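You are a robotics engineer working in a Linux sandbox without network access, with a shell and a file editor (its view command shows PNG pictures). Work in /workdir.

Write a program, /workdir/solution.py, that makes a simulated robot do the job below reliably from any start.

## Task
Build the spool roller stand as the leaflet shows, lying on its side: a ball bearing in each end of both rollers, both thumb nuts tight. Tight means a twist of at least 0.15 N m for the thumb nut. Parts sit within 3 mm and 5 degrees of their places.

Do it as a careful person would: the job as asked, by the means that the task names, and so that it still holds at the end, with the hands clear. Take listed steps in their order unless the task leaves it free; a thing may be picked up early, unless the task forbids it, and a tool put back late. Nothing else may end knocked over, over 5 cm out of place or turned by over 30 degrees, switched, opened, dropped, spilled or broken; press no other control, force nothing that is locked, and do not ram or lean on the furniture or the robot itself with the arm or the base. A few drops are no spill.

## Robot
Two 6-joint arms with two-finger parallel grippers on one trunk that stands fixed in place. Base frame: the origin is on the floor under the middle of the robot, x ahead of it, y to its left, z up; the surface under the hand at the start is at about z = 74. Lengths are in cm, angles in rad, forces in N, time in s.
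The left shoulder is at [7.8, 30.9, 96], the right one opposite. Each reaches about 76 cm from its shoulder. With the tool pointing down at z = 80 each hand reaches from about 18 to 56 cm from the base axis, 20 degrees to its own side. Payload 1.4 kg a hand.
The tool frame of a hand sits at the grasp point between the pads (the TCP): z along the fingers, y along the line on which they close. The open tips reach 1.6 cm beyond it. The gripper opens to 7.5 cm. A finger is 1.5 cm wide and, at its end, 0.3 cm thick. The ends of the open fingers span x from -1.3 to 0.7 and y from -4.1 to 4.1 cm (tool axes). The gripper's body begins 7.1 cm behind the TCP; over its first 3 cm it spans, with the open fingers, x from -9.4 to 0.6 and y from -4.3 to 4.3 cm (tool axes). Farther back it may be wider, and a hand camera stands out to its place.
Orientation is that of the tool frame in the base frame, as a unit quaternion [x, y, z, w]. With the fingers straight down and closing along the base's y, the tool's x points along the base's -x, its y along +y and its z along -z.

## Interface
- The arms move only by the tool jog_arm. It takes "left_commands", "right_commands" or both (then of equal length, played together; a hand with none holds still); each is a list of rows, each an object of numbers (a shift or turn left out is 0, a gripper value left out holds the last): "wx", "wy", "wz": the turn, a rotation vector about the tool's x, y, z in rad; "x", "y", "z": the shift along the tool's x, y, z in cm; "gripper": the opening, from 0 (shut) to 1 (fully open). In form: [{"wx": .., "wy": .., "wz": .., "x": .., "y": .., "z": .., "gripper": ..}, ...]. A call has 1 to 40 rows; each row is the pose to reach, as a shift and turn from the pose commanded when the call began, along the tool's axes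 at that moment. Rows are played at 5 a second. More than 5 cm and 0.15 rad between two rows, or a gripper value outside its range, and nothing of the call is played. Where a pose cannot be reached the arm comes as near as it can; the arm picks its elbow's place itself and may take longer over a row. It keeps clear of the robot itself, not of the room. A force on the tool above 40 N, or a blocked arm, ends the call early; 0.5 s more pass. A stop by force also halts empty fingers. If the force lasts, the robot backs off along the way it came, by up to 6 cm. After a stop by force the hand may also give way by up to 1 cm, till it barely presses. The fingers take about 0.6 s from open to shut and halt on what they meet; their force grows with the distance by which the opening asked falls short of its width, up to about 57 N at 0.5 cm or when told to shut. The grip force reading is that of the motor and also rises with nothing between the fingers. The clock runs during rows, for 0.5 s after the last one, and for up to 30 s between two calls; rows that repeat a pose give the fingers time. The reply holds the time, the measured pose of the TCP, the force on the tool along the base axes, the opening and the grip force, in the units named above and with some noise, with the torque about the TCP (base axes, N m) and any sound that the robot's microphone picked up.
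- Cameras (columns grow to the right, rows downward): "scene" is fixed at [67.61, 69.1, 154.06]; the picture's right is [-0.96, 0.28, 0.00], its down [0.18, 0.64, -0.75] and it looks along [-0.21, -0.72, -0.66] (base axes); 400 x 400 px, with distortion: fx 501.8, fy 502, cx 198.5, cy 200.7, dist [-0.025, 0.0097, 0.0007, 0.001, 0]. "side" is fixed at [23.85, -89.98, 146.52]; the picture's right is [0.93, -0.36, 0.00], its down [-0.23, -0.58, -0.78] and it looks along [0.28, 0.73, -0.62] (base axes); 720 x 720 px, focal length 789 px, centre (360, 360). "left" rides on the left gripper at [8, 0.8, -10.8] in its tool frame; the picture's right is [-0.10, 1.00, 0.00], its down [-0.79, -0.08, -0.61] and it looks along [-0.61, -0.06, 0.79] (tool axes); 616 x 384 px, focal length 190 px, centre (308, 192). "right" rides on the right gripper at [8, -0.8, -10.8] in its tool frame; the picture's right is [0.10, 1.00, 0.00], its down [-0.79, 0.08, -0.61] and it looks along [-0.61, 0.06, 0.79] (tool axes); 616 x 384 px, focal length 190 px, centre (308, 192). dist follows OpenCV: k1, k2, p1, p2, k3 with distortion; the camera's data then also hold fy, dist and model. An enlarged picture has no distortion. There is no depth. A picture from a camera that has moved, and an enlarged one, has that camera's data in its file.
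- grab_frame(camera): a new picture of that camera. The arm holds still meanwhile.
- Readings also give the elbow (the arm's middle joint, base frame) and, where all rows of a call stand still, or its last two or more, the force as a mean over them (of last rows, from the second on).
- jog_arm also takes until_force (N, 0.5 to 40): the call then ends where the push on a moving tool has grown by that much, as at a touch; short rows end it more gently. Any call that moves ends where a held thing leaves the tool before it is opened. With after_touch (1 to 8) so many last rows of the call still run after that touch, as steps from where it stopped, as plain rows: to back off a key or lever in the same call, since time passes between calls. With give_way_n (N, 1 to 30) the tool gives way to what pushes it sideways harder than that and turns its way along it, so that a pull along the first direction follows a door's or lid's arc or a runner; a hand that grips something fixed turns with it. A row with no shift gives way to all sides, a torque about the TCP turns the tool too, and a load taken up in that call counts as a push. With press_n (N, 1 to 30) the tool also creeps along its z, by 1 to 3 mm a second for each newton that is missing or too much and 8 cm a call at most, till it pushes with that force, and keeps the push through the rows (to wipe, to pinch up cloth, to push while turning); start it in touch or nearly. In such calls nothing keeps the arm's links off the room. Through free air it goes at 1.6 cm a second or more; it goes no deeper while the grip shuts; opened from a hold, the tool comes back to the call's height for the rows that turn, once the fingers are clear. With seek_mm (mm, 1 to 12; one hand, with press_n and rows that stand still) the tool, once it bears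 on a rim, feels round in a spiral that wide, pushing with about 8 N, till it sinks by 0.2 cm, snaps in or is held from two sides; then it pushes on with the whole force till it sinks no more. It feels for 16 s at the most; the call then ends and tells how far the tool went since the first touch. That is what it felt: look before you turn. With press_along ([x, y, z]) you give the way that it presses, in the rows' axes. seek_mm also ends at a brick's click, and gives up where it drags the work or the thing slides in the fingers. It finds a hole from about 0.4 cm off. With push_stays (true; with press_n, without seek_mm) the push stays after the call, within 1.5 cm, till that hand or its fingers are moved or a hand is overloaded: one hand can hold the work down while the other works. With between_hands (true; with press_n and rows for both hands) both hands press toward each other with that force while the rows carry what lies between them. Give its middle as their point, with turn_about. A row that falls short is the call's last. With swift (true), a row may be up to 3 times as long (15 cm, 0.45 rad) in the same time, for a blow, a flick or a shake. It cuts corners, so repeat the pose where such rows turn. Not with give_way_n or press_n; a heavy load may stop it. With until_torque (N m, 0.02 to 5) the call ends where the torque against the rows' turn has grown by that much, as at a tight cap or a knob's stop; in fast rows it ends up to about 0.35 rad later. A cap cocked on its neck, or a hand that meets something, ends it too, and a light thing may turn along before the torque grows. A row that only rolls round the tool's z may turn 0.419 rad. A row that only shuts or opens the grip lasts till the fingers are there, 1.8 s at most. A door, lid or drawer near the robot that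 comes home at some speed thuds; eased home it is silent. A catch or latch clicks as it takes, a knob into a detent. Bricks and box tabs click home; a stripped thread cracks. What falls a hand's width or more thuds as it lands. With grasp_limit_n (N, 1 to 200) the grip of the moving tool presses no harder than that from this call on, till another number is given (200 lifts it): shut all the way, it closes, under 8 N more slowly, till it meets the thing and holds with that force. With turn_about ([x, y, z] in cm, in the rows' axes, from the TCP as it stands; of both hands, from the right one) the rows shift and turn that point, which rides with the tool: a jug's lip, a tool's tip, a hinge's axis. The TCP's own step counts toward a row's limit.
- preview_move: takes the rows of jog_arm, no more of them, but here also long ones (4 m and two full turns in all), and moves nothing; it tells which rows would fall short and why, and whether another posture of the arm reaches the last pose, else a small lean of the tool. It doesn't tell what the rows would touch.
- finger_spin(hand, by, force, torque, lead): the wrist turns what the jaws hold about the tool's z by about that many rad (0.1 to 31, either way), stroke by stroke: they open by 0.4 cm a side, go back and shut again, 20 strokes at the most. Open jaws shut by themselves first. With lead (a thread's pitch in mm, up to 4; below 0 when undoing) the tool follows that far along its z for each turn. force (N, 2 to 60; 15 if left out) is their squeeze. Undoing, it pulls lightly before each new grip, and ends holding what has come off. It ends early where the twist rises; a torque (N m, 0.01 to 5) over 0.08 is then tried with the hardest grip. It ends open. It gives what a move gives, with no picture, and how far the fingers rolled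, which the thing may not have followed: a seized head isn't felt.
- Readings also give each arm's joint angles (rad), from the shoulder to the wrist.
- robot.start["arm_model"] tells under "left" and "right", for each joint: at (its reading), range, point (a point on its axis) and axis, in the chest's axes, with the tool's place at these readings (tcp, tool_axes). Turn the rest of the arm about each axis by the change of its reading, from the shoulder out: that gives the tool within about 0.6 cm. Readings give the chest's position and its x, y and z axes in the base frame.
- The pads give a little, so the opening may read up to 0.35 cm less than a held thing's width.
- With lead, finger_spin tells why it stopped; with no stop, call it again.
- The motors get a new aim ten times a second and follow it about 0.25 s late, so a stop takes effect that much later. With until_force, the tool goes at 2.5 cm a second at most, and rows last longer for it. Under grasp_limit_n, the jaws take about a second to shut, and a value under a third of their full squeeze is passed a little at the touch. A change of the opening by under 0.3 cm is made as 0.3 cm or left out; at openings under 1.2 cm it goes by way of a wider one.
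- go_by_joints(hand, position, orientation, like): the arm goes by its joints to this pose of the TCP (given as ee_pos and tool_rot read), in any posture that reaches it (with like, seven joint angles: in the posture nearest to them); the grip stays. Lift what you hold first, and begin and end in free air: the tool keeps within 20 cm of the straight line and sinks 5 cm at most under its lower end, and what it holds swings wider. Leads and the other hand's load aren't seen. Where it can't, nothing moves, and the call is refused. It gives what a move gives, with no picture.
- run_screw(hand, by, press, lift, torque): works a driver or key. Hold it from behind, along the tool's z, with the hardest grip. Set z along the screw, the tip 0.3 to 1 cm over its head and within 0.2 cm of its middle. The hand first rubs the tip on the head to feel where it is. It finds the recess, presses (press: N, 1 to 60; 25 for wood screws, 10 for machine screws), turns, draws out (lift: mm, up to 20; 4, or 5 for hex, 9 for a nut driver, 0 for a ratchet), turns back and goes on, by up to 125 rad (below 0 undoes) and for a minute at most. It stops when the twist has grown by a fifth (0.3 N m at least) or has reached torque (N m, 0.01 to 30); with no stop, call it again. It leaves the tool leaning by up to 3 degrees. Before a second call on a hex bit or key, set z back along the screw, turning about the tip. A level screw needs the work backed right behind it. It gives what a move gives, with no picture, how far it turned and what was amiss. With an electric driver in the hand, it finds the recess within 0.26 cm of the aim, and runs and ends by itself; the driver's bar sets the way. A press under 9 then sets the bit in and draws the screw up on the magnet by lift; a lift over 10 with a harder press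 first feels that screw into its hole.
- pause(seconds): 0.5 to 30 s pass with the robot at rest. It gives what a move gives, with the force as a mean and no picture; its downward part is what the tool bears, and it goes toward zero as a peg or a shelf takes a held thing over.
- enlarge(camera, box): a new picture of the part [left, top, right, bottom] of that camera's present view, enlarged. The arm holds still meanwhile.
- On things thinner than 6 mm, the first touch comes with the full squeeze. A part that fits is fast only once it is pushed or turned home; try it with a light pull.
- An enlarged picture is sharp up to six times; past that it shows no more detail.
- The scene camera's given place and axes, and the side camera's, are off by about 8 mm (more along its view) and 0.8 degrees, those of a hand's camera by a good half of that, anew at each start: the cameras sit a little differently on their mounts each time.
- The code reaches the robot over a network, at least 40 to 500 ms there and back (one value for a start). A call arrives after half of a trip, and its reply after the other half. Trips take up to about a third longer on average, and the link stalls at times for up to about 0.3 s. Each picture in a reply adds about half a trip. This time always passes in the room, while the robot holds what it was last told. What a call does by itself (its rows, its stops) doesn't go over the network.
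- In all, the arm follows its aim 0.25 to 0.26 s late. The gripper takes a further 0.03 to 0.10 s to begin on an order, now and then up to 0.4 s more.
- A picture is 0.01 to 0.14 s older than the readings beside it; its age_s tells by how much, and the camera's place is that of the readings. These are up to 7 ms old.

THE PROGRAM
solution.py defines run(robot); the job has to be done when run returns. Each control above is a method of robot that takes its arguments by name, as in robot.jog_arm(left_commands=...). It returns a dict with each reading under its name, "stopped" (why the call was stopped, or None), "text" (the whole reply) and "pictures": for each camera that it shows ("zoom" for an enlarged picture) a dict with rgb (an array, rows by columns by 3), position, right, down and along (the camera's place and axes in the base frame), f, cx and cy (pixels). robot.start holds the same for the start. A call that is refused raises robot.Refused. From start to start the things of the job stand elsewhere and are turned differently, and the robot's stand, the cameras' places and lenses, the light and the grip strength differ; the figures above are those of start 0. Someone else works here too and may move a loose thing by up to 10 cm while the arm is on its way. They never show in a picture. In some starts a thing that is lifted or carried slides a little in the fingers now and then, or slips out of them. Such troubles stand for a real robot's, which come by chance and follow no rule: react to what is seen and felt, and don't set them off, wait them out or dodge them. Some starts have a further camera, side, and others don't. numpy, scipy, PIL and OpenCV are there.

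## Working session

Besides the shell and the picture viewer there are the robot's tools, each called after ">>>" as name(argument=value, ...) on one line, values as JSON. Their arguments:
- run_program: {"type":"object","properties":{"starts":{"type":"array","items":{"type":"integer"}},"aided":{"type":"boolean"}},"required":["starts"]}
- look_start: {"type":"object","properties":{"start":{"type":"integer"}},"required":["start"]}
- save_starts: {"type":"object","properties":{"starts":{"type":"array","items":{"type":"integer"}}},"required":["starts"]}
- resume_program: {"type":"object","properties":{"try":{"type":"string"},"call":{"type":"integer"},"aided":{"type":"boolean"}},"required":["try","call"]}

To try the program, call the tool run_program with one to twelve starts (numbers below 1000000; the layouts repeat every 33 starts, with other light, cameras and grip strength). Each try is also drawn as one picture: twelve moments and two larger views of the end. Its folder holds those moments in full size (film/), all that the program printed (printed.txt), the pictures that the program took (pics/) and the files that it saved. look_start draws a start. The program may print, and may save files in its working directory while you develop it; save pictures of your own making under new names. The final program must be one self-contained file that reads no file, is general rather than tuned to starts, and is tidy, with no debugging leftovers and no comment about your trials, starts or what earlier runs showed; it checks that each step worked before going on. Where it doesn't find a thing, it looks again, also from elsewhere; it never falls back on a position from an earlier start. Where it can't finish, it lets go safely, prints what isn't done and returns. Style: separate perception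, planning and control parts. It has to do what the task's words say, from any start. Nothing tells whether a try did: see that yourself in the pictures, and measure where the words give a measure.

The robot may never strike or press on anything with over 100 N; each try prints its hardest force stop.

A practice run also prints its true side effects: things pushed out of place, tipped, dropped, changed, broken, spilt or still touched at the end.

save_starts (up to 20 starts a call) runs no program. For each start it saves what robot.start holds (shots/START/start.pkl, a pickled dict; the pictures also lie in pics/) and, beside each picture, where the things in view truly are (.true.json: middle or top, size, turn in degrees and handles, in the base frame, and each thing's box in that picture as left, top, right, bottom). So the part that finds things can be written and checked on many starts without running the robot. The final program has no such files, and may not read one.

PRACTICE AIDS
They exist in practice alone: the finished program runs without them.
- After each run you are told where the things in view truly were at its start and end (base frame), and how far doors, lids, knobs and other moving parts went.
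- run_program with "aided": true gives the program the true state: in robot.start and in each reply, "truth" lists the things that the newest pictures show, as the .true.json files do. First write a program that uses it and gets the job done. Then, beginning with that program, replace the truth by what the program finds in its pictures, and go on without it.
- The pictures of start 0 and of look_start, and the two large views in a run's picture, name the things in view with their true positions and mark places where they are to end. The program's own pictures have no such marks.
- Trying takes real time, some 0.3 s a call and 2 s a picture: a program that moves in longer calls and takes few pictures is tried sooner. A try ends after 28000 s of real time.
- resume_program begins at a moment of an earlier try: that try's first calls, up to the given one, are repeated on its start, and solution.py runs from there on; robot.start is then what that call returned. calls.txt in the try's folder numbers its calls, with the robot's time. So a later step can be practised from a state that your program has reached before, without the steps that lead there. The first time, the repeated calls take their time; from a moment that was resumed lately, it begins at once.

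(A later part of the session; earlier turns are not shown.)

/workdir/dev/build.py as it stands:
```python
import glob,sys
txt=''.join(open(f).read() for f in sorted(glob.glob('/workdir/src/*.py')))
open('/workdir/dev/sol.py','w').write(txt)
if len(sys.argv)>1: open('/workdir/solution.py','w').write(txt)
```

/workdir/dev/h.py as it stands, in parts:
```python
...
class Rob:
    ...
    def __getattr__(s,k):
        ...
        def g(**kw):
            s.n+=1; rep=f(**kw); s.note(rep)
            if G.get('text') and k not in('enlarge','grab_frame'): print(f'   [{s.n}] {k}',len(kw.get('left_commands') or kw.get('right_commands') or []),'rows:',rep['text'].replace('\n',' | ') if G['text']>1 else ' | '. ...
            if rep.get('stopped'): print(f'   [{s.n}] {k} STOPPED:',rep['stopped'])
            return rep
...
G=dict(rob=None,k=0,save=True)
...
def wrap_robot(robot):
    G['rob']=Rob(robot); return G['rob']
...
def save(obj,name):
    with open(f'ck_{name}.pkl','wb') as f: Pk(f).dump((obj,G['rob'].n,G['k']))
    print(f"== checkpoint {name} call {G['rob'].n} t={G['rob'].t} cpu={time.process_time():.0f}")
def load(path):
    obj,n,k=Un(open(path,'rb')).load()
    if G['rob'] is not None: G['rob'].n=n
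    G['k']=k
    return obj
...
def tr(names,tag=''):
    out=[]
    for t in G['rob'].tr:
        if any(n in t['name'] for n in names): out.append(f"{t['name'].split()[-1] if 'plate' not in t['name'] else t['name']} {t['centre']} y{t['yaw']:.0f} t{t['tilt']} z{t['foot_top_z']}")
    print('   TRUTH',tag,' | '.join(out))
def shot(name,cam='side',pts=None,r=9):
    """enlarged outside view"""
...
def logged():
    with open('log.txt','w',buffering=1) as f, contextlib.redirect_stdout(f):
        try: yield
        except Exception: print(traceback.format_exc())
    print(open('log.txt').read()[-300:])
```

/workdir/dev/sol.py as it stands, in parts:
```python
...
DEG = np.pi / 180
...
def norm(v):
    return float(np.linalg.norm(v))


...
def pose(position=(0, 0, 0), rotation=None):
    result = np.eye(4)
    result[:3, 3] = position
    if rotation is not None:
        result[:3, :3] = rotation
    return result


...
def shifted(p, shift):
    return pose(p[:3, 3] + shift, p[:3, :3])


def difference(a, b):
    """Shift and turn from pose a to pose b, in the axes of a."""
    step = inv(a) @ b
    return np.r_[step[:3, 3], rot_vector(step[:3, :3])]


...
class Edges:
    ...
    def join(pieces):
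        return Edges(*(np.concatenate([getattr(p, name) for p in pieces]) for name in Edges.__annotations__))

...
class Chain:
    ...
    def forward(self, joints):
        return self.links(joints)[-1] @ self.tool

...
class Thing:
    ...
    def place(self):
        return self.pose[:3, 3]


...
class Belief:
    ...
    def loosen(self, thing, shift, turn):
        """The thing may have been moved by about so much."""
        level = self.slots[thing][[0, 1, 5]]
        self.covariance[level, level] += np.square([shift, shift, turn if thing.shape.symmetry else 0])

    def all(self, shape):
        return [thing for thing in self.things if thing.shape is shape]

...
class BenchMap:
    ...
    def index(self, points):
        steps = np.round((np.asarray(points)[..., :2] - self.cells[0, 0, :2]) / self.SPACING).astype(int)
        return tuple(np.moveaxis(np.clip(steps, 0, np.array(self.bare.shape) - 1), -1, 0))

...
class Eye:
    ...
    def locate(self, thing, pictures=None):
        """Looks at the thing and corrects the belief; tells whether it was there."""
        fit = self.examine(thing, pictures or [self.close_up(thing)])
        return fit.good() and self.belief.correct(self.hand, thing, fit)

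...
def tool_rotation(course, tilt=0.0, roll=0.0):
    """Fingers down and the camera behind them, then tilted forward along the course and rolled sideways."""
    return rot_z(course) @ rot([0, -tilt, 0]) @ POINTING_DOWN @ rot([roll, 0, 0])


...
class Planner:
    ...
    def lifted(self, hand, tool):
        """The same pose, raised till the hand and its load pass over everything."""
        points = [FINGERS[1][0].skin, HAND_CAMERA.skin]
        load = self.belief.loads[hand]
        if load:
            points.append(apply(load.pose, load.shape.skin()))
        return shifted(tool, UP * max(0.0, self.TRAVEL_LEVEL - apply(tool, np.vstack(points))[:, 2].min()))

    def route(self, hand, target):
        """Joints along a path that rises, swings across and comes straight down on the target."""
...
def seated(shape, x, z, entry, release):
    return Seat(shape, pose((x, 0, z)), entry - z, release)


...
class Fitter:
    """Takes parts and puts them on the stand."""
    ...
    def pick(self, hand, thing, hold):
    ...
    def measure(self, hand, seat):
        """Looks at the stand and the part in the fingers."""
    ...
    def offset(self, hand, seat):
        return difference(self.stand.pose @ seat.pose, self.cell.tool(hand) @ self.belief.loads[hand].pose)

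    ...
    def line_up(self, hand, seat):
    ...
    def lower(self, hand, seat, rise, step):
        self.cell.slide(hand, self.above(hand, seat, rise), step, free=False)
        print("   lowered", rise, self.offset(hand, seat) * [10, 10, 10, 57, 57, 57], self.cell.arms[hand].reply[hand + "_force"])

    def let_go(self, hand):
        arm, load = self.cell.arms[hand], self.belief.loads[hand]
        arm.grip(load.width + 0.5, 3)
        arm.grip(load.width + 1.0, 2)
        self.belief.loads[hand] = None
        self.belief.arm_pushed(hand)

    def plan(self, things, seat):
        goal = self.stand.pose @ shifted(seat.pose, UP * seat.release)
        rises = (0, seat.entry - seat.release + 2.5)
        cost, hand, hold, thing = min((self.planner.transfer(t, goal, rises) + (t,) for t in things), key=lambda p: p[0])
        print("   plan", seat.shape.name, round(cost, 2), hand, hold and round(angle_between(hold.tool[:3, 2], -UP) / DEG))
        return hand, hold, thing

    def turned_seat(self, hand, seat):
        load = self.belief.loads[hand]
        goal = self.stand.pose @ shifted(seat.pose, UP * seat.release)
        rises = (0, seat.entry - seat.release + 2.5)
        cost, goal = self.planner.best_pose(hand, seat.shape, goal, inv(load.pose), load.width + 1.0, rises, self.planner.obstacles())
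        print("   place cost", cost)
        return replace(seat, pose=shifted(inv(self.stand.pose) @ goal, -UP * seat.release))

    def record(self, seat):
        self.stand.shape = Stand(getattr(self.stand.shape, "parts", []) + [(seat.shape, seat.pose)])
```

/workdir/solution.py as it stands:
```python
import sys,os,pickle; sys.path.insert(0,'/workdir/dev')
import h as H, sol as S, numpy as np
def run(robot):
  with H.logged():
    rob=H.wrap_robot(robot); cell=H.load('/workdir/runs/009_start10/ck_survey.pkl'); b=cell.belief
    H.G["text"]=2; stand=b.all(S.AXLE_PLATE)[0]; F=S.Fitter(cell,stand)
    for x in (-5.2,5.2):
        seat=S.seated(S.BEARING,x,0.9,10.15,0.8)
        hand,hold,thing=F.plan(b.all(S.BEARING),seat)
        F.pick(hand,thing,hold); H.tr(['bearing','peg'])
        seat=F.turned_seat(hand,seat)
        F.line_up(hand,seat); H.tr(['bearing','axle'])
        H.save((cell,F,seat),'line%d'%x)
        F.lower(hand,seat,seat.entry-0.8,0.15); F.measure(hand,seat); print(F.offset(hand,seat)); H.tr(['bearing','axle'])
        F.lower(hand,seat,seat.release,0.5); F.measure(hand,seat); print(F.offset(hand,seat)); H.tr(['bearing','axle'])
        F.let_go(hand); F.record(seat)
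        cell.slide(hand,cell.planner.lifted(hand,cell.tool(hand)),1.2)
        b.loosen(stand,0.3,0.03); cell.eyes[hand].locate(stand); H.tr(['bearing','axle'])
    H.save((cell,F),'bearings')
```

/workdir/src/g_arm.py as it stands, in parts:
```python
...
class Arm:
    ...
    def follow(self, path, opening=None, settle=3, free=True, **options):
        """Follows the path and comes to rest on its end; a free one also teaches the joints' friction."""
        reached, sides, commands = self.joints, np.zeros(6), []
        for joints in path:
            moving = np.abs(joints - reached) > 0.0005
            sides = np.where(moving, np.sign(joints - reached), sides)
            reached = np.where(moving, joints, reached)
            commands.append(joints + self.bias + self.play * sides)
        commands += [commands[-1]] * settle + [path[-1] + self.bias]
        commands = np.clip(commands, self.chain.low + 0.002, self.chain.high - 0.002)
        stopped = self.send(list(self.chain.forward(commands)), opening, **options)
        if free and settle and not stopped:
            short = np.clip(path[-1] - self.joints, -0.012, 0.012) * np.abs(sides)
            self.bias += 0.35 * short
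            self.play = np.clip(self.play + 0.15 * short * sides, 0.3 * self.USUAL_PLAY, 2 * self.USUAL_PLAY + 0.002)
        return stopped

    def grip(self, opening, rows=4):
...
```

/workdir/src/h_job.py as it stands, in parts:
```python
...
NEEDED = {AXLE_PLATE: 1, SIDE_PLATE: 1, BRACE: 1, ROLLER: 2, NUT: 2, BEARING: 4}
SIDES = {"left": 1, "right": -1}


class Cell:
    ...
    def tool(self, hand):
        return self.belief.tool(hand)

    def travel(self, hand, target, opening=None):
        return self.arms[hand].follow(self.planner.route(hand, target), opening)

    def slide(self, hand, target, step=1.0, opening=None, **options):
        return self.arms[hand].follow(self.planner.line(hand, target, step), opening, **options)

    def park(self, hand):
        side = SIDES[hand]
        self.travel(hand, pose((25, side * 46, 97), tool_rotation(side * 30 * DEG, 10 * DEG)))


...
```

```bash
cd /workdir && cat runs/011_start10/log.txt | cut -c1-900 | head -12
```

```text
   plan bearing 1.51 left 20
   [135] jog_arm 21 rows: t: 276.6 | left_ee_pos: [34.01, 32.98, 84.2] | left_tool_rot: [-0.041, 0.984, 0.04, 0.166] | left_force: [1.4, -0.8, -0.6] | left_moment: [0.01, 0.04, 0.01] | left_width: 3.81 | left_gripper_force: 0.0 | left_joint angles: [-0.066, 0.054, 0.0, 2.347, 0.403, 1.641, 0.007] | left_elbow: [9.43, 30.22, 122.4] | right_ee_pos: [25.35, -46.47, 97.03] | right_tool_rot: [0.263, 0.959, -0.022, 0.105] | right_force: [-0.5, -0.2, -0.9] | right_moment: [0.02, 0.02, 0.04] | right_width: 7.5 | right_gripper_force: 0.0 | right_joint angles: [-0.709, -0.098, 0.0, 1.941, 1.087, 1.522, -0.169] | right_elbow: [5.6, -29.62, 122.29] | left joints allow a turn about the tool's z of: [2.094, -2.094] | chest position: [0.01, -0.01, 96.0] | chest axes: [[1.0, 0.0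, 0.0], [0.0, 1.0, 0.0], [0.0, 0.0, 1.0]]
   fit 128 [136] bearing     80/ 80 at [34.61 32.85 75.63] d [-0.04 -0.1   0.03] [-0.3  -0.08  0.02] sd [0.26 0.31 0.14]
   [137] jog_arm 9 rows: t: 279.5 | left_ee_pos: [33.71, 32.91, 83.04] | left_tool_rot: [-0.04, 0.986, 0.039, 0.159] | left_force: [0.6, 0.3, -0.6] | left_moment: [0.01, 0.02, -0.01] | left_width: 3.81 | left_gripper_force: 0.1 | left_joint angles: [-0.063, 0.084, 0.0, 2.37, 0.365, 1.641, 0.007] | left_elbow: [10.21, 30.28, 122.3] | right_ee_pos: [25.35, -46.47, 97.03] | right_tool_rot: [0.263, 0.959, -0.022, 0.105] | right_force: [0.0, -0.4, -0.1] | right_moment: [0.01, 0.02, 0.04] | right_width: 7.5 | right_gripper_force: 0.0 | right_joint angles: [-0.709, -0.098, 0.0, 1.941, 1.087, 1.522, -0.168] | right_elbow: [5.6, -29.62, 122.29] | left joints allow a turn about the tool's z of: [2.094, -2.094] | chest position: [0.01, -0.01, 96.0] | chest axes: [[1.0, 0.0, 0.0], [0.0, 1.0, 0.0], [0.0, 0.0, 1.0]]
   [138] jog_arm 14 rows: t: 283.0 | left_ee_pos: [33.72, 32.96, 81.46] | left_tool_rot: [-0.041, 0.985, 0.039, 0.163] | left_force: [-1.0, 0.1, -0.9] | left_moment: [-0.01, 0.04, -0.01] | left_width: 3.81 | left_gripper_force: 0.1 | left_joint angles: [-0.066, 0.126, 0.0, 2.405, 0.283, 1.641, 0.007] | left_elbow: [11.3, 30.32, 122.2] | right_ee_pos: [25.35, -46.47, 97.03] | right_tool_rot: [0.263, 0.959, -0.022, 0.105] | right_force: [0.6, 0.5, -0.2] | right_moment: [-0.02, 0.02, 0.04] | right_width: 7.5 | right_gripper_force: 0.0 | right_joint angles: [-0.707, -0.098, 0.0, 1.941, 1.087, 1.522, -0.168] | right_elbow: [5.6, -29.62, 122.29] | left joints allow a turn about the tool's z of: [2.094, -2.094] | chest position: [0.01, -0.01, 96.0] | chest axes: [[1.0, 0.0, 0.0], [0.0, 1.0, 0.0], [0.0, 0.0, 1.0]]
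   fit 129 [139] bearing     80/ 80 at [34.63 32.83 75.64] d [-0.   -0.    0.04] [-0.26 -0.15  0.  ] sd [0.13 0.17 0.1 ]
   pick miss [ -8.52   1.14 -40.91  -0.04   0.56  -0.13]
   [140] jog_arm 2 rows: t: 284.9 | left_ee_pos: [33.73, 32.95, 81.47] | left_tool_rot: [-0.041, 0.985, 0.039, 0.163] | left_force: [2.2, -0.1, -0.5] | left_mean force: [1.17, 0.08, -0.89] | left_moment: [-0.03, 0.02, -0.02] | left_width: 2.4 | left_gripper_force: 0.1 | left_joint angles: [-0.065, 0.124, 0.0, 2.405, 0.283, 1.641, 0.007] | left_elbow: [11.3, 30.32, 122.2] | right_ee_pos: [25.35, -46.47, 97.03] | right_tool_rot: [0.263, 0.959, -0.022, 0.105] | right_force: [0.2, -0.1, 0.2] | right_mean force: [-0.15, -0.24, 0.02] | right_moment: [0.03, 0.0, 0.06] | right_width: 7.5 | right_gripper_force: 0.0 | right_joint angles: [-0.707, -0.098, 0.0, 1.941, 1.087, 1.522, -0.168] | right_elbow: [5.6, -29.62, 122.29] | left joints allow a turn about the tool's z of: [2.094, -2.094] | chest position: [0.01, -0.01, 96.0] | chest axes: [[1.0, 0.0, 0.0], [0.0, 1.0, 0.0], [0.0, 0.0, 1.0]]
   [141] jog_arm 4 rows: t: 286.6 | left_ee_pos: [33.74, 32.94, 81.47] | left_tool_rot: [-0.041, 0.985, 0.039, 0.163] | left_force: [1.9, -0.5, -0.4] | left_mean force: [1.38, 0.1, -0.63] | left_moment: [0.0, 0.06, 0.0] | left_width: 0.0 | left_gripper_force: 41.9 | left_joint angles: [-0.065, 0.124, 0.0, 2.405, 0.283, 1.641, 0.007] | left_elbow: [11.3, 30.32, 122.2] | right_ee_pos: [25.36, -46.47, 97.03] | right_tool_rot: [0.263, 0.959, -0.022, 0.105] | right_force: [-0.3, 0.2, 0.8] | right_mean force: [-0.11, -0.1, -0.13] | right_moment: [0.01, 0.01, 0.05] | right_width: 7.5 | right_gripper_force: 0.0 | right_joint angles: [-0.707, -0.098, 0.0, 1.941, 1.087, 1.522, -0.168] | right_elbow: [5.6, -29.62, 122.29] | left joints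 allow a turn about the tool's z of: [2.094, -2.094] | chest position: [0.01, -0.01, 96.0] | chest axes: [[1.0, 0.0, 0.0], [0.0, 1.0, 0.0], [0.0, 0.0, 1.0]]
   width 0.0 41.9
Traceback (most recent call last):
  File "/workdir/dev/h.py", line 98, in logged
```

```bash
cd /workdir/dev && cat > t7.py <<'E'
import h as H, sol as S, numpy as np
cell=H.load('/workdir/runs/009_start10/ck_survey.pkl'); b=cell.belief
for h in S.HANDS:
    a=cell.arms[h]; print(h,a.command[:3,3],a.chain.forward(a.joints)[:3,3],S.difference(a.command,a.chain.forward(a.joints)),a.bias*1e3,a.play*1e3,a.joints); print(a.reply['text'][-300:])
stand=b.all(S.AXLE_PLATE)[0]; F=S.Fitter(cell,stand)
seat=S.seated(S.BEARING,-5.2,0.9,10.15,0.8)
hand,hold,thing=F.plan(b.all(S.BEARING),seat)
T=S.shifted(thing.pose@hold.tool,S.UP*2.5); print(T)
J=cell.planner.route(hand,T)
for j in J: print(j,b.chains[hand].forward(j)[:3,3])
print(b.chains[hand].low,b.chains[hand].high)
E
python3 t7.py
```

```text
left [24.68 45.98 96.8 ] [ 24.48  46.13 101.35] [-0.57  0.5  -4.49 -0.    0.   -0.01] [  2.92  -1.08   8.28 -10.07  -0.9   -1.06] [0.45 4.79 4.46 7.57 6.86 7.26] [-0.66 -0.08  1.75  1.31  1.6  -0.2 ]
dth: 7.5
right_gripper_force: 0.1
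right_joint angles: [-0.689, -0.086, 0.0, 1.93, 1.122, 1.543, -0.164]
right_elbow: [5.8, -29.79, 122.3]
left joints allow a turn about the tool's z of: [1.92, -2.443]
chest position: [0.01, -0.01, 96.0]
chest axes: [[1.0, 0.0, 0.0], [0.0, 1.0, 0.0], [0.0, 0.0, 1.0]]
right [ 25.35 -46.6   97.07] [ 25.36 -46.45  97.02] [ 0.08  0.13  0.03 -0.    0.01 -0.01] [-1.64 -1.1  -0.71  0.54 -0.42  0.26] [ 3.22  3.81  8.25 10.48  9.2   8.9 ] [-0.71 -0.1   1.94  1.09  1.52 -0.17]
 7.5
right_gripper_force: 0.1
right_joint angles: [-0.707, -0.098, 0.0, 1.941, 1.087, 1.522, -0.169]
right_elbow: [5.61, -29.61, 122.29]
right joints allow a turn about the tool's z of: [2.269, -1.92]
chest position: [0.01, -0.01, 96.0]
chest axes: [[1.0, 0.0, 0.0], [0.0, 1.0, 0.0], [0.0, 0.0, 1.0]]
   plan bearing 1.51 left 20
[[-0.93 -0.14  0.34 34.37]
 [-0.13  0.99  0.05 32.75]
 [-0.34  0.   -0.94 79.91]
 [ 0.    0.    0.    1.  ]]
[-0.66 -0.08  1.75  1.31  1.6  -0.2 ] [ 24.48  46.13 101.35]
[-0.61 -0.07  1.79  1.25  1.61 -0.18] [ 25.66  45.59 100.31]
[-0.57 -0.07  1.83  1.19  1.61 -0.17] [26.87 44.9  99.2 ]
[-0.51 -0.06  1.88  1.12  1.61 -0.15] [28.28 43.9  97.82]
[-0.44 -0.05  1.93  1.03  1.62 -0.12] [29.77 42.56 96.23]
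[-0.36 -0.05  1.99  0.95  1.62 -0.1 ] [31.13 40.98 94.6 ]
[-0.29 -0.04  2.06  0.85  1.63 -0.07] [32.33 39.16 92.92]
[-0.22 -0.03  2.11  0.77  1.63 -0.05] [33.18 37.43 91.48]
[-0.16 -0.03  2.16  0.7   1.63 -0.03] [33.77 35.79 90.19]
[-0.11 -0.02  2.2   0.63  1.64 -0.01] [34.16 34.27 89.06]
[-0.06 -0.01  2.24  0.57  1.64  0.01] [34.39 32.89 88.08]
[-0.06 -0.01  2.24  0.57  1.64  0.01] [34.39 32.89 88.08]
[-0.06  0.02  2.29  0.5   1.64  0.01] [34.39 32.89 86.42]
[-0.06  0.05  2.32  0.43  1.64  0.01] [34.4  32.88 84.76]
[-0.06  0.09  2.36  0.35  1.64  0.01] [34.41 32.88 83.1 ]
[-0.06  0.14  2.39  0.27  1.64  0.01] [34.42 32.88 81.43]
[-0.06  0.19  2.41  0.19  1.64  0.01] [34.43 32.87 79.77]
[-2.58 -1.54  0.03 -1.54  0.03 -2.06] [3.02 2.06 3.05 1.54 3.11 2.06]
```

```bash
cd /workdir && python3 - <<'E'
p='/workdir/src/g_arm.py'; s=open(p).read()
s=s.replace('''        if free and settle and not stopped:
            short =''','''        if free and settle and not stopped:
            if np.abs(path[-1] - self.joints).max() > 0.03:
                print("   RESYNC", path[-1] - self.joints)
                self.command = self.chain.forward(self.joints + self.bias)
                return "fell short"
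            short =''')
open(p,'w').write(s)
p='/workdir/dev/h.py'; s=open(p).read()
a=s.index("            if G.get('text')"); b=s.index("            if rep.get('stopped')")
s=s[:a]+"""            odd=[l for l in rep['text'].split('\\n') if l.strip() and not l.startswith(('left_','right_','chest','t:','left joints allow','right joints allow','truth'))]
            if k not in('enlarge','grab_frame') and (odd or G.get('text')): print(f'   [{s.n}] {k}:',' | '.join(odd) if not G.get('text') else rep['text'].replace('\\n',' | '))
"""+s[b:]
s=s.replace("print(open('log.txt').read()[-300:])","print(open('log.txt').read()[-100:])")
open(p,'w').write(s)
E
python3 dev/build.py; sed -i 's/H.G\["text"\]=2; /a=cell.arms["left"]; a.command=a.chain.forward(a.joints); a.bias[:]=0; a.play=a.USUAL_PLAY*.8; /' solution.py
```

```text
(no output)
```

>>> resume_program(try="009_start10", call=134, aided=true)

```text
start 10: the program ran to its end; ended at 324 s after 31 calls; force stops 0; side effects: none; picture: runs/012_start10/film.png
truly, at the start (base frame, cm): axle plate middle [35.2, -3.2, 79.0], turned -61.0 degrees; ball bearing middle [34.7, 32.8, 75.9], turned -97.0 degrees; flanged roller middle [53.5, 11.5, 77.7], turned 169.0 degrees; ball bearing middle [33.4, 22.5, 75.9], turned -97.0 degrees; ball bearing middle [34.0, 27.6, 75.9], turned -97.0 degrees; flanged roller middle [44.8, 36.3, 77.7], turned 14.0 degrees; ball bearing middle [32.8, 17.3, 75.9], turned -97.0 degrees; cross brace middle [54.9, -34.5, 79.0], turned -63.0 degrees; side plate middle [52.1, -19.4, 75.6], turned -88.0 degrees; thumb nut middle [38.3, -20.4, 74.7], turned -29.0 degrees; thumb nut middle [27.4, -18.7, 74.7], turned 50.0 degrees; peg board middle [33.7, 25.1, 75.1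], turned -97.0 degrees; plate rest middle [52.1, -19.4, 74.6], turned -88.0 degrees; brace holder middle [54.9, -34.5, 74.6], turned -63.0 degrees
truly, at the end (base frame, cm): axle plate middle [35.4, -3.4, 79.0], turned -62.0 degrees; ball bearing middle [32.9, 1.2, 75.3], turned -151.0 degrees; flanged roller middle [53.5, 11.5, 77.7], turned 169.0 degrees; ball bearing middle [33.5, 22.5, 75.9], turned -97.0 degrees; ball bearing middle [34.1, 27.6, 75.9], turned -97.0 degrees; flanged roller middle [44.8, 36.3, 77.7], turned 14.0 degrees; ball bearing middle [32.8, 17.3, 75.9], turned -97.0 degrees; cross brace middle [54.9, -34.5, 79.0], turned -63.0 degrees; side plate middle [52.1, -19.4, 75.6], turned -88.0 degrees; thumb nut middle [38.3, -20.4, 74.7], turned -29.0 degrees; thumb nut middle [27.4, -18.7, 74.7], turned 50.0 degrees; peg board middle [33.8, 25.0, 75.1], turned -97.0 degrees; leaflet middle [73.0, 1.8, 87.3], turned -77.0 degrees; plate rest middle [52.1, -19.4, 74.6], turned -88.0 degrees; brace holder middle [54.9, -34.5, 74.6], turned -63.0 degrees
rouble(f"the {thing.shape.name} is not where it was")
sol.Trouble: the bearing is not where it was
```

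```bash
cd /workdir && cat runs/012_start10/log.txt | cut -c1-330
```

```text
   plan bearing 1.51 left 20
   fit 128 [136] bearing     80/ 80 at [34.59 32.77 75.64] d [ 0.04 -0.11  0.04] [-0.36 -0.13 -0.  ] sd [0.25 0.3  0.13]
   fit 129 [139] bearing     80/ 80 at [34.6  32.8  75.65] d [-0.02 -0.01  0.05] [-0.29 -0.12  0.01] sd [0.12 0.17 0.09]
   pick miss [-0.33 -0.82  0.37  0.04 -0.1   0.1 ]
   width 2.02 55.3
   fit 130 [143] bearing     64/ 64 at [34.56 32.66 78.13] d [ 0.02 -0.05 -0.09] [-0.05 -0.08  0.  ] sd [0.09 0.3  0.3 ]
   TRUTH  bearing [34.6, 32.7, 78.5] y-97 t0 z[78.2, 78.9] | bearing [33.5, 22.5, 75.9] y-97 t0 z[75.6, 76.3] | bearing [34.1, 27.6, 75.9] y-97 t0 z[75.6, 76.3] | bearing [32.8, 17.3, 75.9] y-97 t0 z[75.6, 76.3] | board [33.8, 25.0, 75.1] y-97 t0 z[74.0, 76.2]
   place cost 1.2705061740849883
   fit 131 [146] bearing     64/ 64 at [32.72  1.44 86.29] d [ 0.01 -0.06  0.04] [-0.25 -0.08 -0.  ] sd [0.09 0.3  0.3 ]
   fit 132 [146] axle plate 255/295 at [35.23 -3.13 74.09] d [-0.07  0.08  0.09] [-0.2   0.1   0.03] sd [0.31 0.29 0.18]
   offset [  0.07  -0.06 112.99  -0.5    0.08   0.31]
   fit 133 [149] bearing     64/ 64 at [32.74  1.51 85.11] d [-0.    0.01 -0.01] [ 0.1  -0.02 -0.  ] sd [0.09 0.3  0.3 ]
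   fit 134 [149] axle plate 216/239 at [35.26 -3.2  74.  ] d [ 0.02 -0.03 -0.  ] [-0.26  0.14 -0.09] sd [0.12 0.12 0.09]
   offset [ -0.44  -1.38 102.14  -0.03   0.19   0.19]
   fit 135 [152] bearing     64/ 64 at [32.82  1.42 84.38] d [-0.  0. -0.] [-0.01  0.02 -0.  ] sd [0.09 0.3  0.3 ]
   fit 136 [152] axle plate 209/216 at [35.37 -3.15 73.98] d [-0.03  0.06 -0.02] [0.03 0.23 0.12] sd [0.1  0.1  0.08]
   offset [ 0.08 -0.44 94.96 -0.12  0.08 -0.16]
   TRUTH  axle plate [35.2, -3.2, 79.0] y-61 t0 z[74.0, 84.1] | bearing [32.7, 1.4, 84.8] y-152 t0 z[84.5, 85.2] | bearing [33.5, 22.5, 75.9] y-97 t0 z[75.6, 76.3] | bearing [34.1, 27.6, 75.9] y-97 t0 z[75.6, 76.3] | bearing [32.8, 17.3, 75.9] y-97 t0 z[75.6, 76.3]
== checkpoint line-5 call 152 t=298.8 cpu=2
   lowered 8.45 [-0.13  0.85 85.45  0.29  0.06  0.03] [-1.9, 1.9, -0.5]
   fit 137 [155] bearing     64/ 64 at [32.89  1.26 83.45] d [ 0.   -0.    0.01] [ 0.21 -0.11 -0.  ] sd [0.09 0.3  0.3 ]
   fit 138 [155] axle plate 203/208 at [35.33 -3.26 73.98] d [ 0.01 -0.03 -0.02] [ 0.    0.17 -0.11] sd [0.11 0.11 0.09]
[-0.04  0.07  8.56  0.01 -0.    0.  ]
   TRUTH  axle plate [35.3, -3.3, 79.0] y-61 t0 z[74.0, 84.1] | bearing [32.8, 1.3, 83.9] y-151 t0 z[83.5, 84.2] | bearing [33.5, 22.5, 75.9] y-97 t0 z[75.6, 76.3] | bearing [34.1, 27.6, 75.9] y-97 t0 z[75.6, 76.3] | bearing [32.8, 17.3, 75.9] y-97 t0 z[75.6, 76.3]
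   lowered 0.8 [-0.79  1.42  9.14  0.23 -0.01  0.07] [-0.8, 1.3, 0.4]
   fit 139 [158] bearing     34/ 34 at [33.01  1.21 75.8 ] d [-0.    0.01 -0.01] [-0.3   0.05  0.  ] sd [0.09 0.3  0.3 ]
   fit 140 [158] axle plate 148/162 at [35.41 -3.37 73.98] d [ 0.12 -0.02 -0.02] [ 0.2   0.02 -0.9 ] sd [0.18 0.16 0.15]
[-0.05  0.04  0.92 -0.   -0.    0.01]
   TRUTH  axle plate [35.4, -3.4, 79.0] y-62 t0 z[74.0, 84.1] | bearing [33.0, 1.2, 76.2] y-151 t0 z[75.8, 76.5] | bearing [33.5, 22.5, 75.9] y-97 t0 z[75.6, 76.3] | bearing [34.1, 27.6, 75.9] y-97 t0 z[75.6, 76.3] | bearing [32.8, 17.3, 75.9] y-97 t0 z[75.6, 76.3]
   fit 141 [162] axle plate 197/214 at [35.33 -3.44 74.04] d [ 0.1  -0.1   0.04] [-0.37 -0.12 -0.49] sd [0.39 0.37 0.18]
   TRUTH  axle plate [35.4, -3.4, 79.0] y-62 t0 z[74.0, 84.1] | bearing [32.9, 1.2, 75.3] y-151 t0 z[74.9, 75.6] | bearing [33.5, 22.5, 75.9] y-97 t0 z[75.6, 76.3] | bearing [34.1, 27.6, 75.9] y-97 t0 z[75.6, 76.3] | bearing [32.8, 17.3, 75.9] y-97 t0 z[75.6, 76.3]
   plan bearing 1.52 right 20
   [163] jog_arm: right hand out of reach, approached as far as the arm can: row 25 (row 25: the arm would meet the other arm; short by 1.2 cm and 0.017 rad)
   RESYNC [ 0.34  0.23  0.08 -0.32  0.01  0.02]
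   fit 142 [165] bearing      0/ 80 at [32.8 17.3 75.6] d [0. 0. 0.] [0. 0. 0.] sd [0.32 0.36 0.24]
Traceback (most recent call last):
  File "/workdir/dev/h.py", line 99, in logged
    try: yield
         ^^^^^
  File "solution.py", line 10, in run
    F.pick(hand,thing,hold); H.tr(['bearing','peg'])
    ~~~~~~^^^^^^^^^^^^^^^^^
  File "/workdir/dev/sol.py", line 1539, in pick
    raise Trouble(f"the {thing.shape.name} is not where it was")
sol.Trouble: the bearing is not where it was
```

```bash
cd /workdir && python3 - <<'E'
p='/workdir/src/g_arm.py'; s=open(p).read()
s=s.replace('''            if np.abs(path[-1] - self.joints).max() > 0.03:
                print("   RESYNC", path[-1] - self.joints)
                self.command = self.chain.forward(self.joints + self.bias)
                return "fell short"
''','''            if np.abs(path[-1] - self.joints).max() > 0.03:
                print("   RESYNC", path[-1] - self.joints)
                self.command = self.chain.forward(self.joints + self.bias)
                return "fell short"
''')
open(p,'w').write(s)
p='/workdir/src/h_job.py'; s=open(p).read()
s=s.replace('''        self.travel(hand, pose((25, side * 46, 97), tool_rotation(side * 30 * DEG, 10 * DEG)))
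''','''        place = pose((25, side * 46, 97), tool_rotation(side * 30 * DEG, 10 * DEG))
        if norm(self.tool(hand)[:3, 3] - place[:3, 3]) > 3:
            self.travel(hand, place)
''')
s=s.replace('SIDES = {"left": 1, "right": -1}','SIDES = {"left": 1, "right": -1}\nOTHER = {"left": "right", "right": "left"}')
open(p,'w').write(s)
E
python3 dev/build.py
cat > solution.py <<'E'
import sys,os,pickle; sys.path.insert(0,'/workdir/dev')
import h as H, sol as S, numpy as np
def run(robot):
  with H.logged():
    rob=H.wrap_robot(robot); cell,F,seat=H.load('/workdir/runs/012_start10/ck_line-5.pkl'); b=cell.belief; stand=F.stand; hand='left'
    def finish(hand,seat,nm):
        F.lower(hand,seat,max(seat.entry-0.8,seat.release),0.15); H.shot('in',pts=stand.place+[0,0,6])
        if seat.entry-0.8>seat.release+2: F.lower(hand,seat,seat.release+1,0.5)
        F.lower(hand,seat,seat.release,0.15); F.measure(hand,seat); print(F.offset(hand,seat)); H.tr([nm,'axle'])
        F.let_go(hand); F.record(seat)
        cell.slide(hand,cell.planner.lifted(hand,cell.tool(hand)),1.2)
        b.loosen(stand,0.3,0.03); cell.eyes[hand].locate(stand); H.tr([nm,'axle']); H.shot('done',pts=stand.place+[0,0,6])
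    finish(hand,seat,'bearing')
    for k,seat in enumerate([S.seated(S.BEARING,5.2,0.9,10.15,0.8),S.seated(S.BRACE,0,0.1,0.8,0),S.seated(S.ROLLER,-5.2,0.9,10.15,0),S.seated(S.ROLLER,5.2,0.9,10.15,0),
                 S.seated(S.BEARING,-5.2,7.6,10.15,0.75),S.seated(S.BEARING,5.2,7.6,10.15,0.75),S.seated(S.SIDE_PLATE,0,8.5,10.15,0)]):
        H.save((cell,F),'step%d'%k)
        nm=seat.shape.name
        hand,hold,thing=F.plan(b.all(seat.shape),seat); cell.park(S.OTHER[hand])
        F.pick(hand,thing,hold); H.tr([nm])
        seat=F.turned_seat(hand,seat)
        F.line_up(hand,seat); H.tr([nm,'axle'])
        H.save((cell,F,seat),'line%d'%k)
        finish(hand,seat,nm)
    H.save((cell,F),'plate')
E
```

```text
(no output)
```

>>> resume_program(try="012_start10", call=152, aided=true)

```text
start 10: the program ran to its end; ended at 654 s after 215 calls; force stops 0; side effects: none; picture: runs/013_start10/film.png
truly, at the start (base frame, cm): axle plate middle [35.2, -3.2, 79.0], turned -61.0 degrees; ball bearing middle [34.7, 32.8, 75.9], turned -97.0 degrees; flanged roller middle [53.5, 11.5, 77.7], turned 169.0 degrees; ball bearing middle [33.4, 22.5, 75.9], turned -97.0 degrees; ball bearing middle [34.0, 27.6, 75.9], turned -97.0 degrees; flanged roller middle [44.8, 36.3, 77.7], turned 14.0 degrees; ball bearing middle [32.8, 17.3, 75.9], turned -97.0 degrees; cross brace middle [54.9, -34.5, 79.0], turned -63.0 degrees; side plate middle [52.1, -19.4, 75.6], turned -88.0 degrees; thumb nut middle [38.3, -20.4, 74.7], turned -29.0 degrees; thumb nut middle [27.4, -18.7, 74.7], turned 50.0 degrees; peg board middle [33.7, 25.1, 75.1], turned -97.0 degrees; plate rest middle [52.1, -19.4, 74.6], turned -88.0 degrees; brace holder middle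 [54.9, -34.5, 74.6], turned -63.0 degrees
truly, at the end (base frame, cm): axle plate middle [35.1, -3.1, 79.0], turned -62.0 degrees; ball bearing middle [32.6, 1.5, 75.3], turned -151.0 degrees; flanged roller middle [37.6, -7.6, 78.7], turned 133.0 degrees; ball bearing middle [37.6, -7.6, 82.1], turned -138.0 degrees; ball bearing middle [32.6, 1.5, 82.1], turned -137.0 degrees; flanged roller middle [32.6, 1.5, 78.7], turned -47.0 degrees; ball bearing middle [37.6, -7.7, 75.3], turned -122.0 degrees; cross brace middle [39.1, -1.0, 74.9], turned -62.0 degrees; side plate middle [34.5, -3.5, 84.1], turned -61.0 degrees; thumb nut middle [38.3, -20.4, 74.7], turned -29.0 degrees; thumb nut middle [27.4, -18.7, 74.7], turned 50.0 degrees; plate rest middle [52.1, -19.4, 74.6], turned -88.0 degrees; peg board middle [34.3, 25.1, 75.1], turned -96.0 degrees; leaflet middle [73.0, 1.8, 87.3], turned -77.0 degrees; brace holder middle [55.2, -34.4, 74.6], turned -63.0 degrees
 | side plate [34.5, -3.5, 84.1] y-61 t46 z[82.0, 86.1]
== checkpoint plate call 367 t=652.9 cpu=15
```

```bash
cd /workdir && cat runs/013_start10/log.txt | cut -c1-260 | grep -v "^   fit" 
```

```text
   lowered 8.45 [-0.01  1.01 85.64  0.19 -0.02  0.07] [-1.6, 2.9, 0.4]
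   lowered 1.8 [-0.01 -1.18 18.61 -0.21 -0.04  0.05] [-1.7, 2.1, -0.8]
   lowered 0.8 [-0.11 -0.23  8.93 -0.03  0.1   0.01] [-2.4, 2.2, 0.4]
[-0.04  0.03  0.89 -0.   -0.    0.01]
   TRUTH  axle plate [35.3, -3.2, 79.0] y-62 t0 z[74.0, 84.1] | bearing [32.8, 1.3, 76.2] y-151 t0 z[75.8, 76.5] | bearing [33.5, 22.5, 75.9] y-97 t0 z[75.6, 76.3] | bearing [34.1, 27.6, 75.9] y-97 t0 z[75.6, 76.3] | bearing [32.8, 17.3, 75.9] y-97 t0 z[75.6, 
   TRUTH  axle plate [35.3, -3.2, 79.0] y-62 t0 z[74.0, 84.1] | bearing [32.8, 1.3, 75.3] y-151 t0 z[74.9, 75.6] | bearing [33.5, 22.5, 75.9] y-97 t0 z[75.6, 76.3] | bearing [34.1, 27.6, 75.9] y-97 t0 z[75.6, 76.3] | bearing [32.8, 17.3, 75.9] y-97 t0 z[75.6, 
== checkpoint step0 call 164 t=317.6 cpu=1
   plan bearing 1.52 right 20
   pick miss [-3.52 -1.78 -1.81  0.21 -0.71  0.03]
   width 2.02 55.2
   TRUTH  bearing [32.8, 1.3, 75.3] y-151 t0 z[74.9, 75.6] | bearing [33.6, 22.5, 75.9] y-97 t0 z[75.6, 76.3] | bearing [34.2, 27.6, 75.9] y-97 t0 z[75.6, 76.3] | bearing [32.8, 16.7, 77.9] y-98 t1 z[77.5, 78.2]
   place cost 1.1963082515980457
   offset [  1.32   0.87 112.59  -0.25  -0.37   0.04]
   offset [  2.01  -0.96 102.42  -0.    -0.27   0.18]
   offset [ 2.5  -0.95 94.02 -0.13 -0.42  0.07]
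   TRUTH  axle plate [35.3, -3.2, 79.0] y-62 t0 z[74.0, 84.1] | bearing [32.8, 1.3, 75.3] y-151 t0 z[74.9, 75.6] | bearing [33.6, 22.5, 75.9] y-97 t0 z[75.6, 76.3] | bearing [34.2, 27.6, 75.9] y-97 t0 z[75.6, 76.3] | bearing [37.6, -7.9, 84.5] y-122 t0 z[84.2,
== checkpoint line0 call 184 t=357.8 cpu=3
   lowered 8.45 [ 1.43 -0.01 83.38  0.06 -0.16  0.04] [-0.1, -0.5, -1.1]
   lowered 1.8 [ 0.06  0.05 17.77 -0.1  -0.06 -0.16] [-1.6, -1.7, 0.1]
   lowered 0.8 [ 1.35 -0.64  7.42 -0.07 -0.21 -0.17] [1.2, 0.8, 0.2]
[ 0.2  -0.01  0.9  -0.    0.   -0.  ]
   TRUTH  axle plate [35.2, -3.2, 79.0] y-62 t0 z[74.0, 84.1] | bearing [32.8, 1.4, 75.3] y-152 t0 z[74.9, 75.6] | bearing [33.6, 22.5, 75.9] y-97 t0 z[75.6, 76.3] | bearing [34.2, 27.6, 75.9] y-97 t0 z[75.6, 76.3] | bearing [37.7, -7.8, 76.0] y-123 t0 z[75.6,
   TRUTH  axle plate [35.2, -3.2, 79.0] y-62 t0 z[74.0, 84.1] | bearing [32.8, 1.4, 75.3] y-152 t0 z[74.9, 75.6] | bearing [33.6, 22.5, 75.9] y-97 t0 z[75.6, 76.3] | bearing [34.2, 27.6, 75.9] y-97 t0 z[75.6, 76.3] | bearing [37.7, -7.8, 75.3] y-123 t0 z[74.9,
== checkpoint step1 call 195 t=375.9 cpu=4
   plan cross brace 0.06 right 15
   pick miss [-1.88 -1.02 -1.67  0.11 -0.27 -0.02]
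   width 4.1 54.5
   TRUTH  brace [55.0, -34.5, 81.5] y-63 t0 z[77.0, 86.0]
   place cost 0.011118347501508325
   offset [-1.5   2.5  29.35  0.34  0.12  0.07]
   offset [ 0.34 -0.43 16.49  0.14  0.07 -0.07]
   offset [-0.17  1.48 10.3   0.33  0.06 -0.1 ]
   TRUTH  axle plate [35.2, -3.2, 79.0] y-62 t0 z[74.0, 84.1] | brace [35.3, -3.2, 79.7] y-62 t0 z[75.2, 84.3]
== checkpoint line1 call 213 t=406.6 cpu=5
   lowered 0 [ 0.81 -1.95  4.95 -0.4   0.02 -0.13] [-3.5, -2.8, 13.3]
   lowered 0 [ 0.17 -1.86  4.83 -0.29 -0.03 -0.02] [-3.5, -2.2, 13.1]
[ 0.06 -0.18  0.61 -0.01 -0.   -0.  ]
   TRUTH  axle plate [35.2, -3.2, 79.0] y-62 t0 z[74.0, 84.1] | brace [35.1, -3.4, 79.3] y-62 t0 z[74.8, 83.9]
   TRUTH  axle plate [35.2, -3.2, 79.0] y-62 t0 z[74.0, 84.1] | brace [39.2, -1.1, 75.0] y-61 t97 z[74.0, 75.9]
== checkpoint step2 call 223 t=419.1 cpu=6
   plan roller 0.0 left 15
   pick miss [-1.89  0.05 -1.02  0.03 -0.39 -0.03]
   width 3.67 54.8
   TRUTH  roller [53.5, 11.5, 77.7] y169 t0 z[74.0, 81.4] | roller [44.8, 36.3, 80.2] y14 t0 z[76.5, 83.9]
   place cost 0.0004291625838678785
   offset [ -0.73  -0.12 112.86   0.19   0.17  -0.14]
   offset [  1.36   0.44 102.75   0.06  -0.32  -0.1 ]
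   offset [ 1.97  0.49 94.99 -0.08 -0.4  -0.  ]
   TRUTH  axle plate [35.2, -3.2, 79.0] y-62 t0 z[74.0, 84.1] | roller [53.5, 11.5, 77.7] y169 t0 z[74.0, 81.4] | roller [32.9, 1.2, 88.2] y-47 t1 z[84.4, 91.9]
== checkpoint line2 call 242 t=454.4 cpu=7
   lowered 8.45 [-0.98  0.36 84.17  0.01  0.03  0.06] [-3.5, 2.5, -1.1]
   lowered 1 [-3.17  0.89  9.26  0.04  0.57  0.19] [1.1, -2.0, -1.0]
   lowered 0 [-2.69  0.56  0.72  0.01  0.42  0.02] [0.1, 0.0, 3.5]
[-0.11 -0.    0.14  0.01  0.01  0.  ]
   TRUTH  axle plate [35.2, -3.2, 79.0] y-62 t0 z[74.0, 84.1] | roller [53.5, 11.5, 77.7] y169 t0 z[74.0, 81.4] | roller [32.7, 1.4, 78.7] y-47 t0 z[75.0, 82.4]
   TRUTH  axle plate [35.2, -3.2, 79.0] y-62 t0 z[74.0, 84.1] | roller [53.5, 11.5, 77.7] y169 t0 z[74.0, 81.4] | roller [32.7, 1.4, 78.7] y-47 t0 z[75.0, 82.4]
== checkpoint step3 call 253 t=472.2 cpu=8
   plan roller 0.05 left 20
   pick miss [-2.03  1.02 -1.77  0.09 -0.24 -0.1 ]
   width 3.67 55.2
   TRUTH  roller [53.4, 11.6, 80.0] y169 t0 z[76.2, 83.7] | roller [32.7, 1.4, 78.7] y-47 t0 z[75.0, 82.4]
   place cost 1.5527811209831875e-05
   offset [  0.76   0.04 109.29   0.09  -0.93  -0.11]
   offset [  1.55  -0.14 100.57   0.    -0.47  -0.08]
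   offset [ 0.59 -0.3  94.61 -0.07 -0.   -0.07]
   TRUTH  axle plate [35.2, -3.2, 79.0] y-62 t0 z[74.0, 84.1] | roller [37.6, -7.7, 88.2] y133 t0 z[84.5, 91.9] | roller [32.7, 1.4, 78.7] y-47 t0 z[75.0, 82.4]
== checkpoint line3 call 271 t=499.0 cpu=9
   lowered 8.45 [-0.52 -0.01 83.98  0.03  0.17  0.12] [2.0, -3.2, 0.6]
   lowered 1 [-1.28 -0.14 11.19  0.07  0.21  0.27] [-1.0, 1.1, -0.9]
   lowered 0 [-0.06 -0.83  0.28 -0.01  0.09  0.13] [-0.2, 0.2, -0.5]
[-0.09  0.01  0.01  0.    0.    0.  ]
   TRUTH  axle plate [35.2, -3.2, 79.0] y-62 t0 z[74.0, 84.1] | roller [37.7, -7.8, 78.7] y133 t0 z[75.0, 82.4] | roller [32.7, 1.4, 78.7] y-47 t0 z[75.0, 82.4]
   TRUTH  axle plate [35.2, -3.2, 79.0] y-62 t0 z[74.0, 84.1] | roller [37.7, -7.8, 78.7] y133 t0 z[75.0, 82.4] | roller [32.7, 1.4, 78.7] y-47 t0 z[75.0, 82.4]
== checkpoint step4 call 282 t=516.9 cpu=10
   plan bearing 1.27 left 10
   pick miss [-0.07 -0.6   0.47  0.01  0.03  0.02]
   width 2.07 55.2
   TRUTH  bearing [32.7, 1.4, 75.3] y-151 t0 z[74.9, 75.6] | bearing [33.7, 22.5, 75.9] y-98 t0 z[75.6, 76.3] | bearing [34.3, 27.6, 78.6] y-97 t1 z[78.2, 78.9] | bearing [37.7, -7.8, 75.3] y-122 t0 z[74.9, 75.6]
   place cost 1.1330326569894673
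   offset [-1.08  0.61 46.26 -0.1   0.11  0.23]
   offset [-0.96  1.42 35.82  0.15 -0.06  0.16]
   offset [-0.74  1.66 29.45  0.47  0.02  0.18]
   TRUTH  axle plate [35.2, -3.2, 79.0] y-62 t0 z[74.0, 84.1] | bearing [32.7, 1.4, 75.3] y-151 t0 z[74.9, 75.6] | bearing [33.7, 22.5, 75.9] y-98 t0 z[75.6, 76.3] | bearing [32.8, 1.4, 85.0] y-136 t0 z[84.7, 85.4] | bearing [37.7, -7.8, 75.3] y-122 t0 z[74.9,
== checkpoint line4 call 300 t=546.2 cpu=11
   lowered 1.7500000000000007 [-0.3   0.49 17.05  0.26 -0.06  0.07] [-0.3, 0.9, -0.2]
   lowered 0.75 [ 0.04  0.22  7.66  0.07  0.13 -0.17] [-0.4, 0.9, 0.4]
[-0.02  0.02  0.82  0.02 -0.   -0.  ]
   TRUTH  axle plate [35.2, -3.1, 79.0] y-61 t0 z[74.0, 84.1] | bearing [32.7, 1.5, 75.3] y-151 t0 z[74.9, 75.6] | bearing [33.7, 22.5, 75.9] y-98 t0 z[75.6, 76.3] | bearing [32.7, 1.4, 82.8] y-137 t0 z[82.5, 83.2] | bearing [37.7, -7.7, 75.3] y-122 t0 z[74.9,
   TRUTH  axle plate [35.2, -3.1, 79.0] y-61 t0 z[74.0, 84.1] | bearing [32.7, 1.5, 75.3] y-151 t0 z[74.9, 75.6] | bearing [33.7, 22.5, 75.9] y-98 t0 z[75.6, 76.3] | bearing [32.7, 1.4, 82.1] y-137 t0 z[81.7, 82.4] | bearing [37.7, -7.7, 75.3] y-122 t0 z[74.9,
== checkpoint step5 call 310 t=559.5 cpu=12
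   plan bearing 1.3 left 10
   pick miss [ 1.45  0.39 -0.33 -0.11  0.13  0.01]
   width 2.07 55.3
   TRUTH  bearing [32.7, 1.5, 75.3] y-151 t0 z[74.9, 75.6] | bearing [33.8, 22.6, 78.6] y-98 t1 z[78.3, 79.0] | bearing [32.7, 1.4, 82.1] y-137 t0 z[81.7, 82.4] | bearing [37.7, -7.7, 75.3] y-122 t0 z[74.9, 75.6]
   place cost 1.1808796417440506
   offset [-0.08  3.54 49.62  0.71  0.14 -0.05]
   offset [-0.1  -1.53 37.12 -0.18  0.02 -0.05]
   offset [ 0.2   2.81 29.5   0.72  0.   -0.07]
   TRUTH  axle plate [35.2, -3.1, 79.0] y-61 t0 z[74.0, 84.1] | bearing [32.7, 1.5, 75.3] y-151 t0 z[74.9, 75.6] | bearing [37.8, -7.9, 85.1] y-138 t1 z[84.7, 85.4] | bearing [32.7, 1.4, 82.1] y-137 t0 z[81.7, 82.4] | bearing [37.7, -7.7, 75.3] y-122 t0 z[74.9
== checkpoint line5 call 328 t=588.1 cpu=13
   lowered 1.7500000000000007 [-0.42  0.56 15.08 -0.25 -0.03  0.11] [2.1, -2.9, -0.4]
   lowered 0.75 [-0.53 -0.14  5.83 -0.09  0.16  0.12] [0.3, 0.6, 0.0]
[-0.02  0.06  0.55  0.01  0.    0.  ]
   TRUTH  axle plate [35.1, -3.1, 79.0] y-62 t0 z[74.0, 84.1] | bearing [32.6, 1.5, 75.3] y-151 t0 z[74.9, 75.6] | bearing [37.6, -7.6, 82.6] y-138 t0 z[82.3, 83.0] | bearing [32.6, 1.5, 82.1] y-137 t0 z[81.7, 82.4] | bearing [37.6, -7.7, 75.3] y-122 t0 z[74.9
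   TRUTH  axle plate [35.1, -3.1, 79.0] y-62 t0 z[74.0, 84.1] | bearing [32.6, 1.5, 75.3] y-151 t0 z[74.9, 75.6] | bearing [37.6, -7.6, 82.1] y-138 t0 z[81.7, 82.4] | bearing [32.6, 1.5, 82.1] y-137 t0 z[81.7, 82.4] | bearing [37.6, -7.7, 75.3] y-122 t0 z[74.9
== checkpoint step6 call 338 t=601.0 cpu=13
   plan side plate 0.51 right 10
   pick miss [-0.58 -2.33 -1.39  0.28 -0.15 -0.06]
   width 4.9 54.5
   TRUTH  side plate [51.8, -19.5, 78.0] y-88 t0 z[77.6, 78.4]
   place cost 0.23826855887580384
   offset [ 0.73 -0.6  36.14 -0.14 -0.07  0.1 ]
   offset [ 1.18 -1.48 24.65 -0.26 -0.03  0.11]
   offset [ 0.3  -0.27 19.12  0.06  0.03 -0.09]
   TRUTH  axle plate [35.1, -3.1, 79.0] y-62 t0 z[74.0, 84.1] | side plate [35.0, -3.2, 84.9] y-62 t0 z[84.5, 85.3]
== checkpoint line6 call 357 t=639.2 cpu=15
   lowered 0.8500000000000003 [ 1.   -2.77 12.99 -0.3  -0.2   0.12] [-2.6, -1.1, 9.2]
   lowered 0 [ 1.1  -2.9  10.94 -0.34 -0.36  0.03] [-0.8, -2.2, 22.7]
[ 0.02 -0.13  1.27  0.   -0.    0.  ]
   TRUTH  axle plate [35.1, -3.1, 79.0] y-62 t0 z[74.0, 84.1] | side plate [35.0, -3.2, 84.5] y-62 t0 z[84.1, 84.9]
   TRUTH  axle plate [35.1, -3.1, 79.0] y-62 t0 z[74.0, 84.1] | side plate [34.5, -3.5, 84.1] y-61 t46 z[82.0, 86.1]
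== checkpoint plate call 367 t=652.9 cpu=15
```

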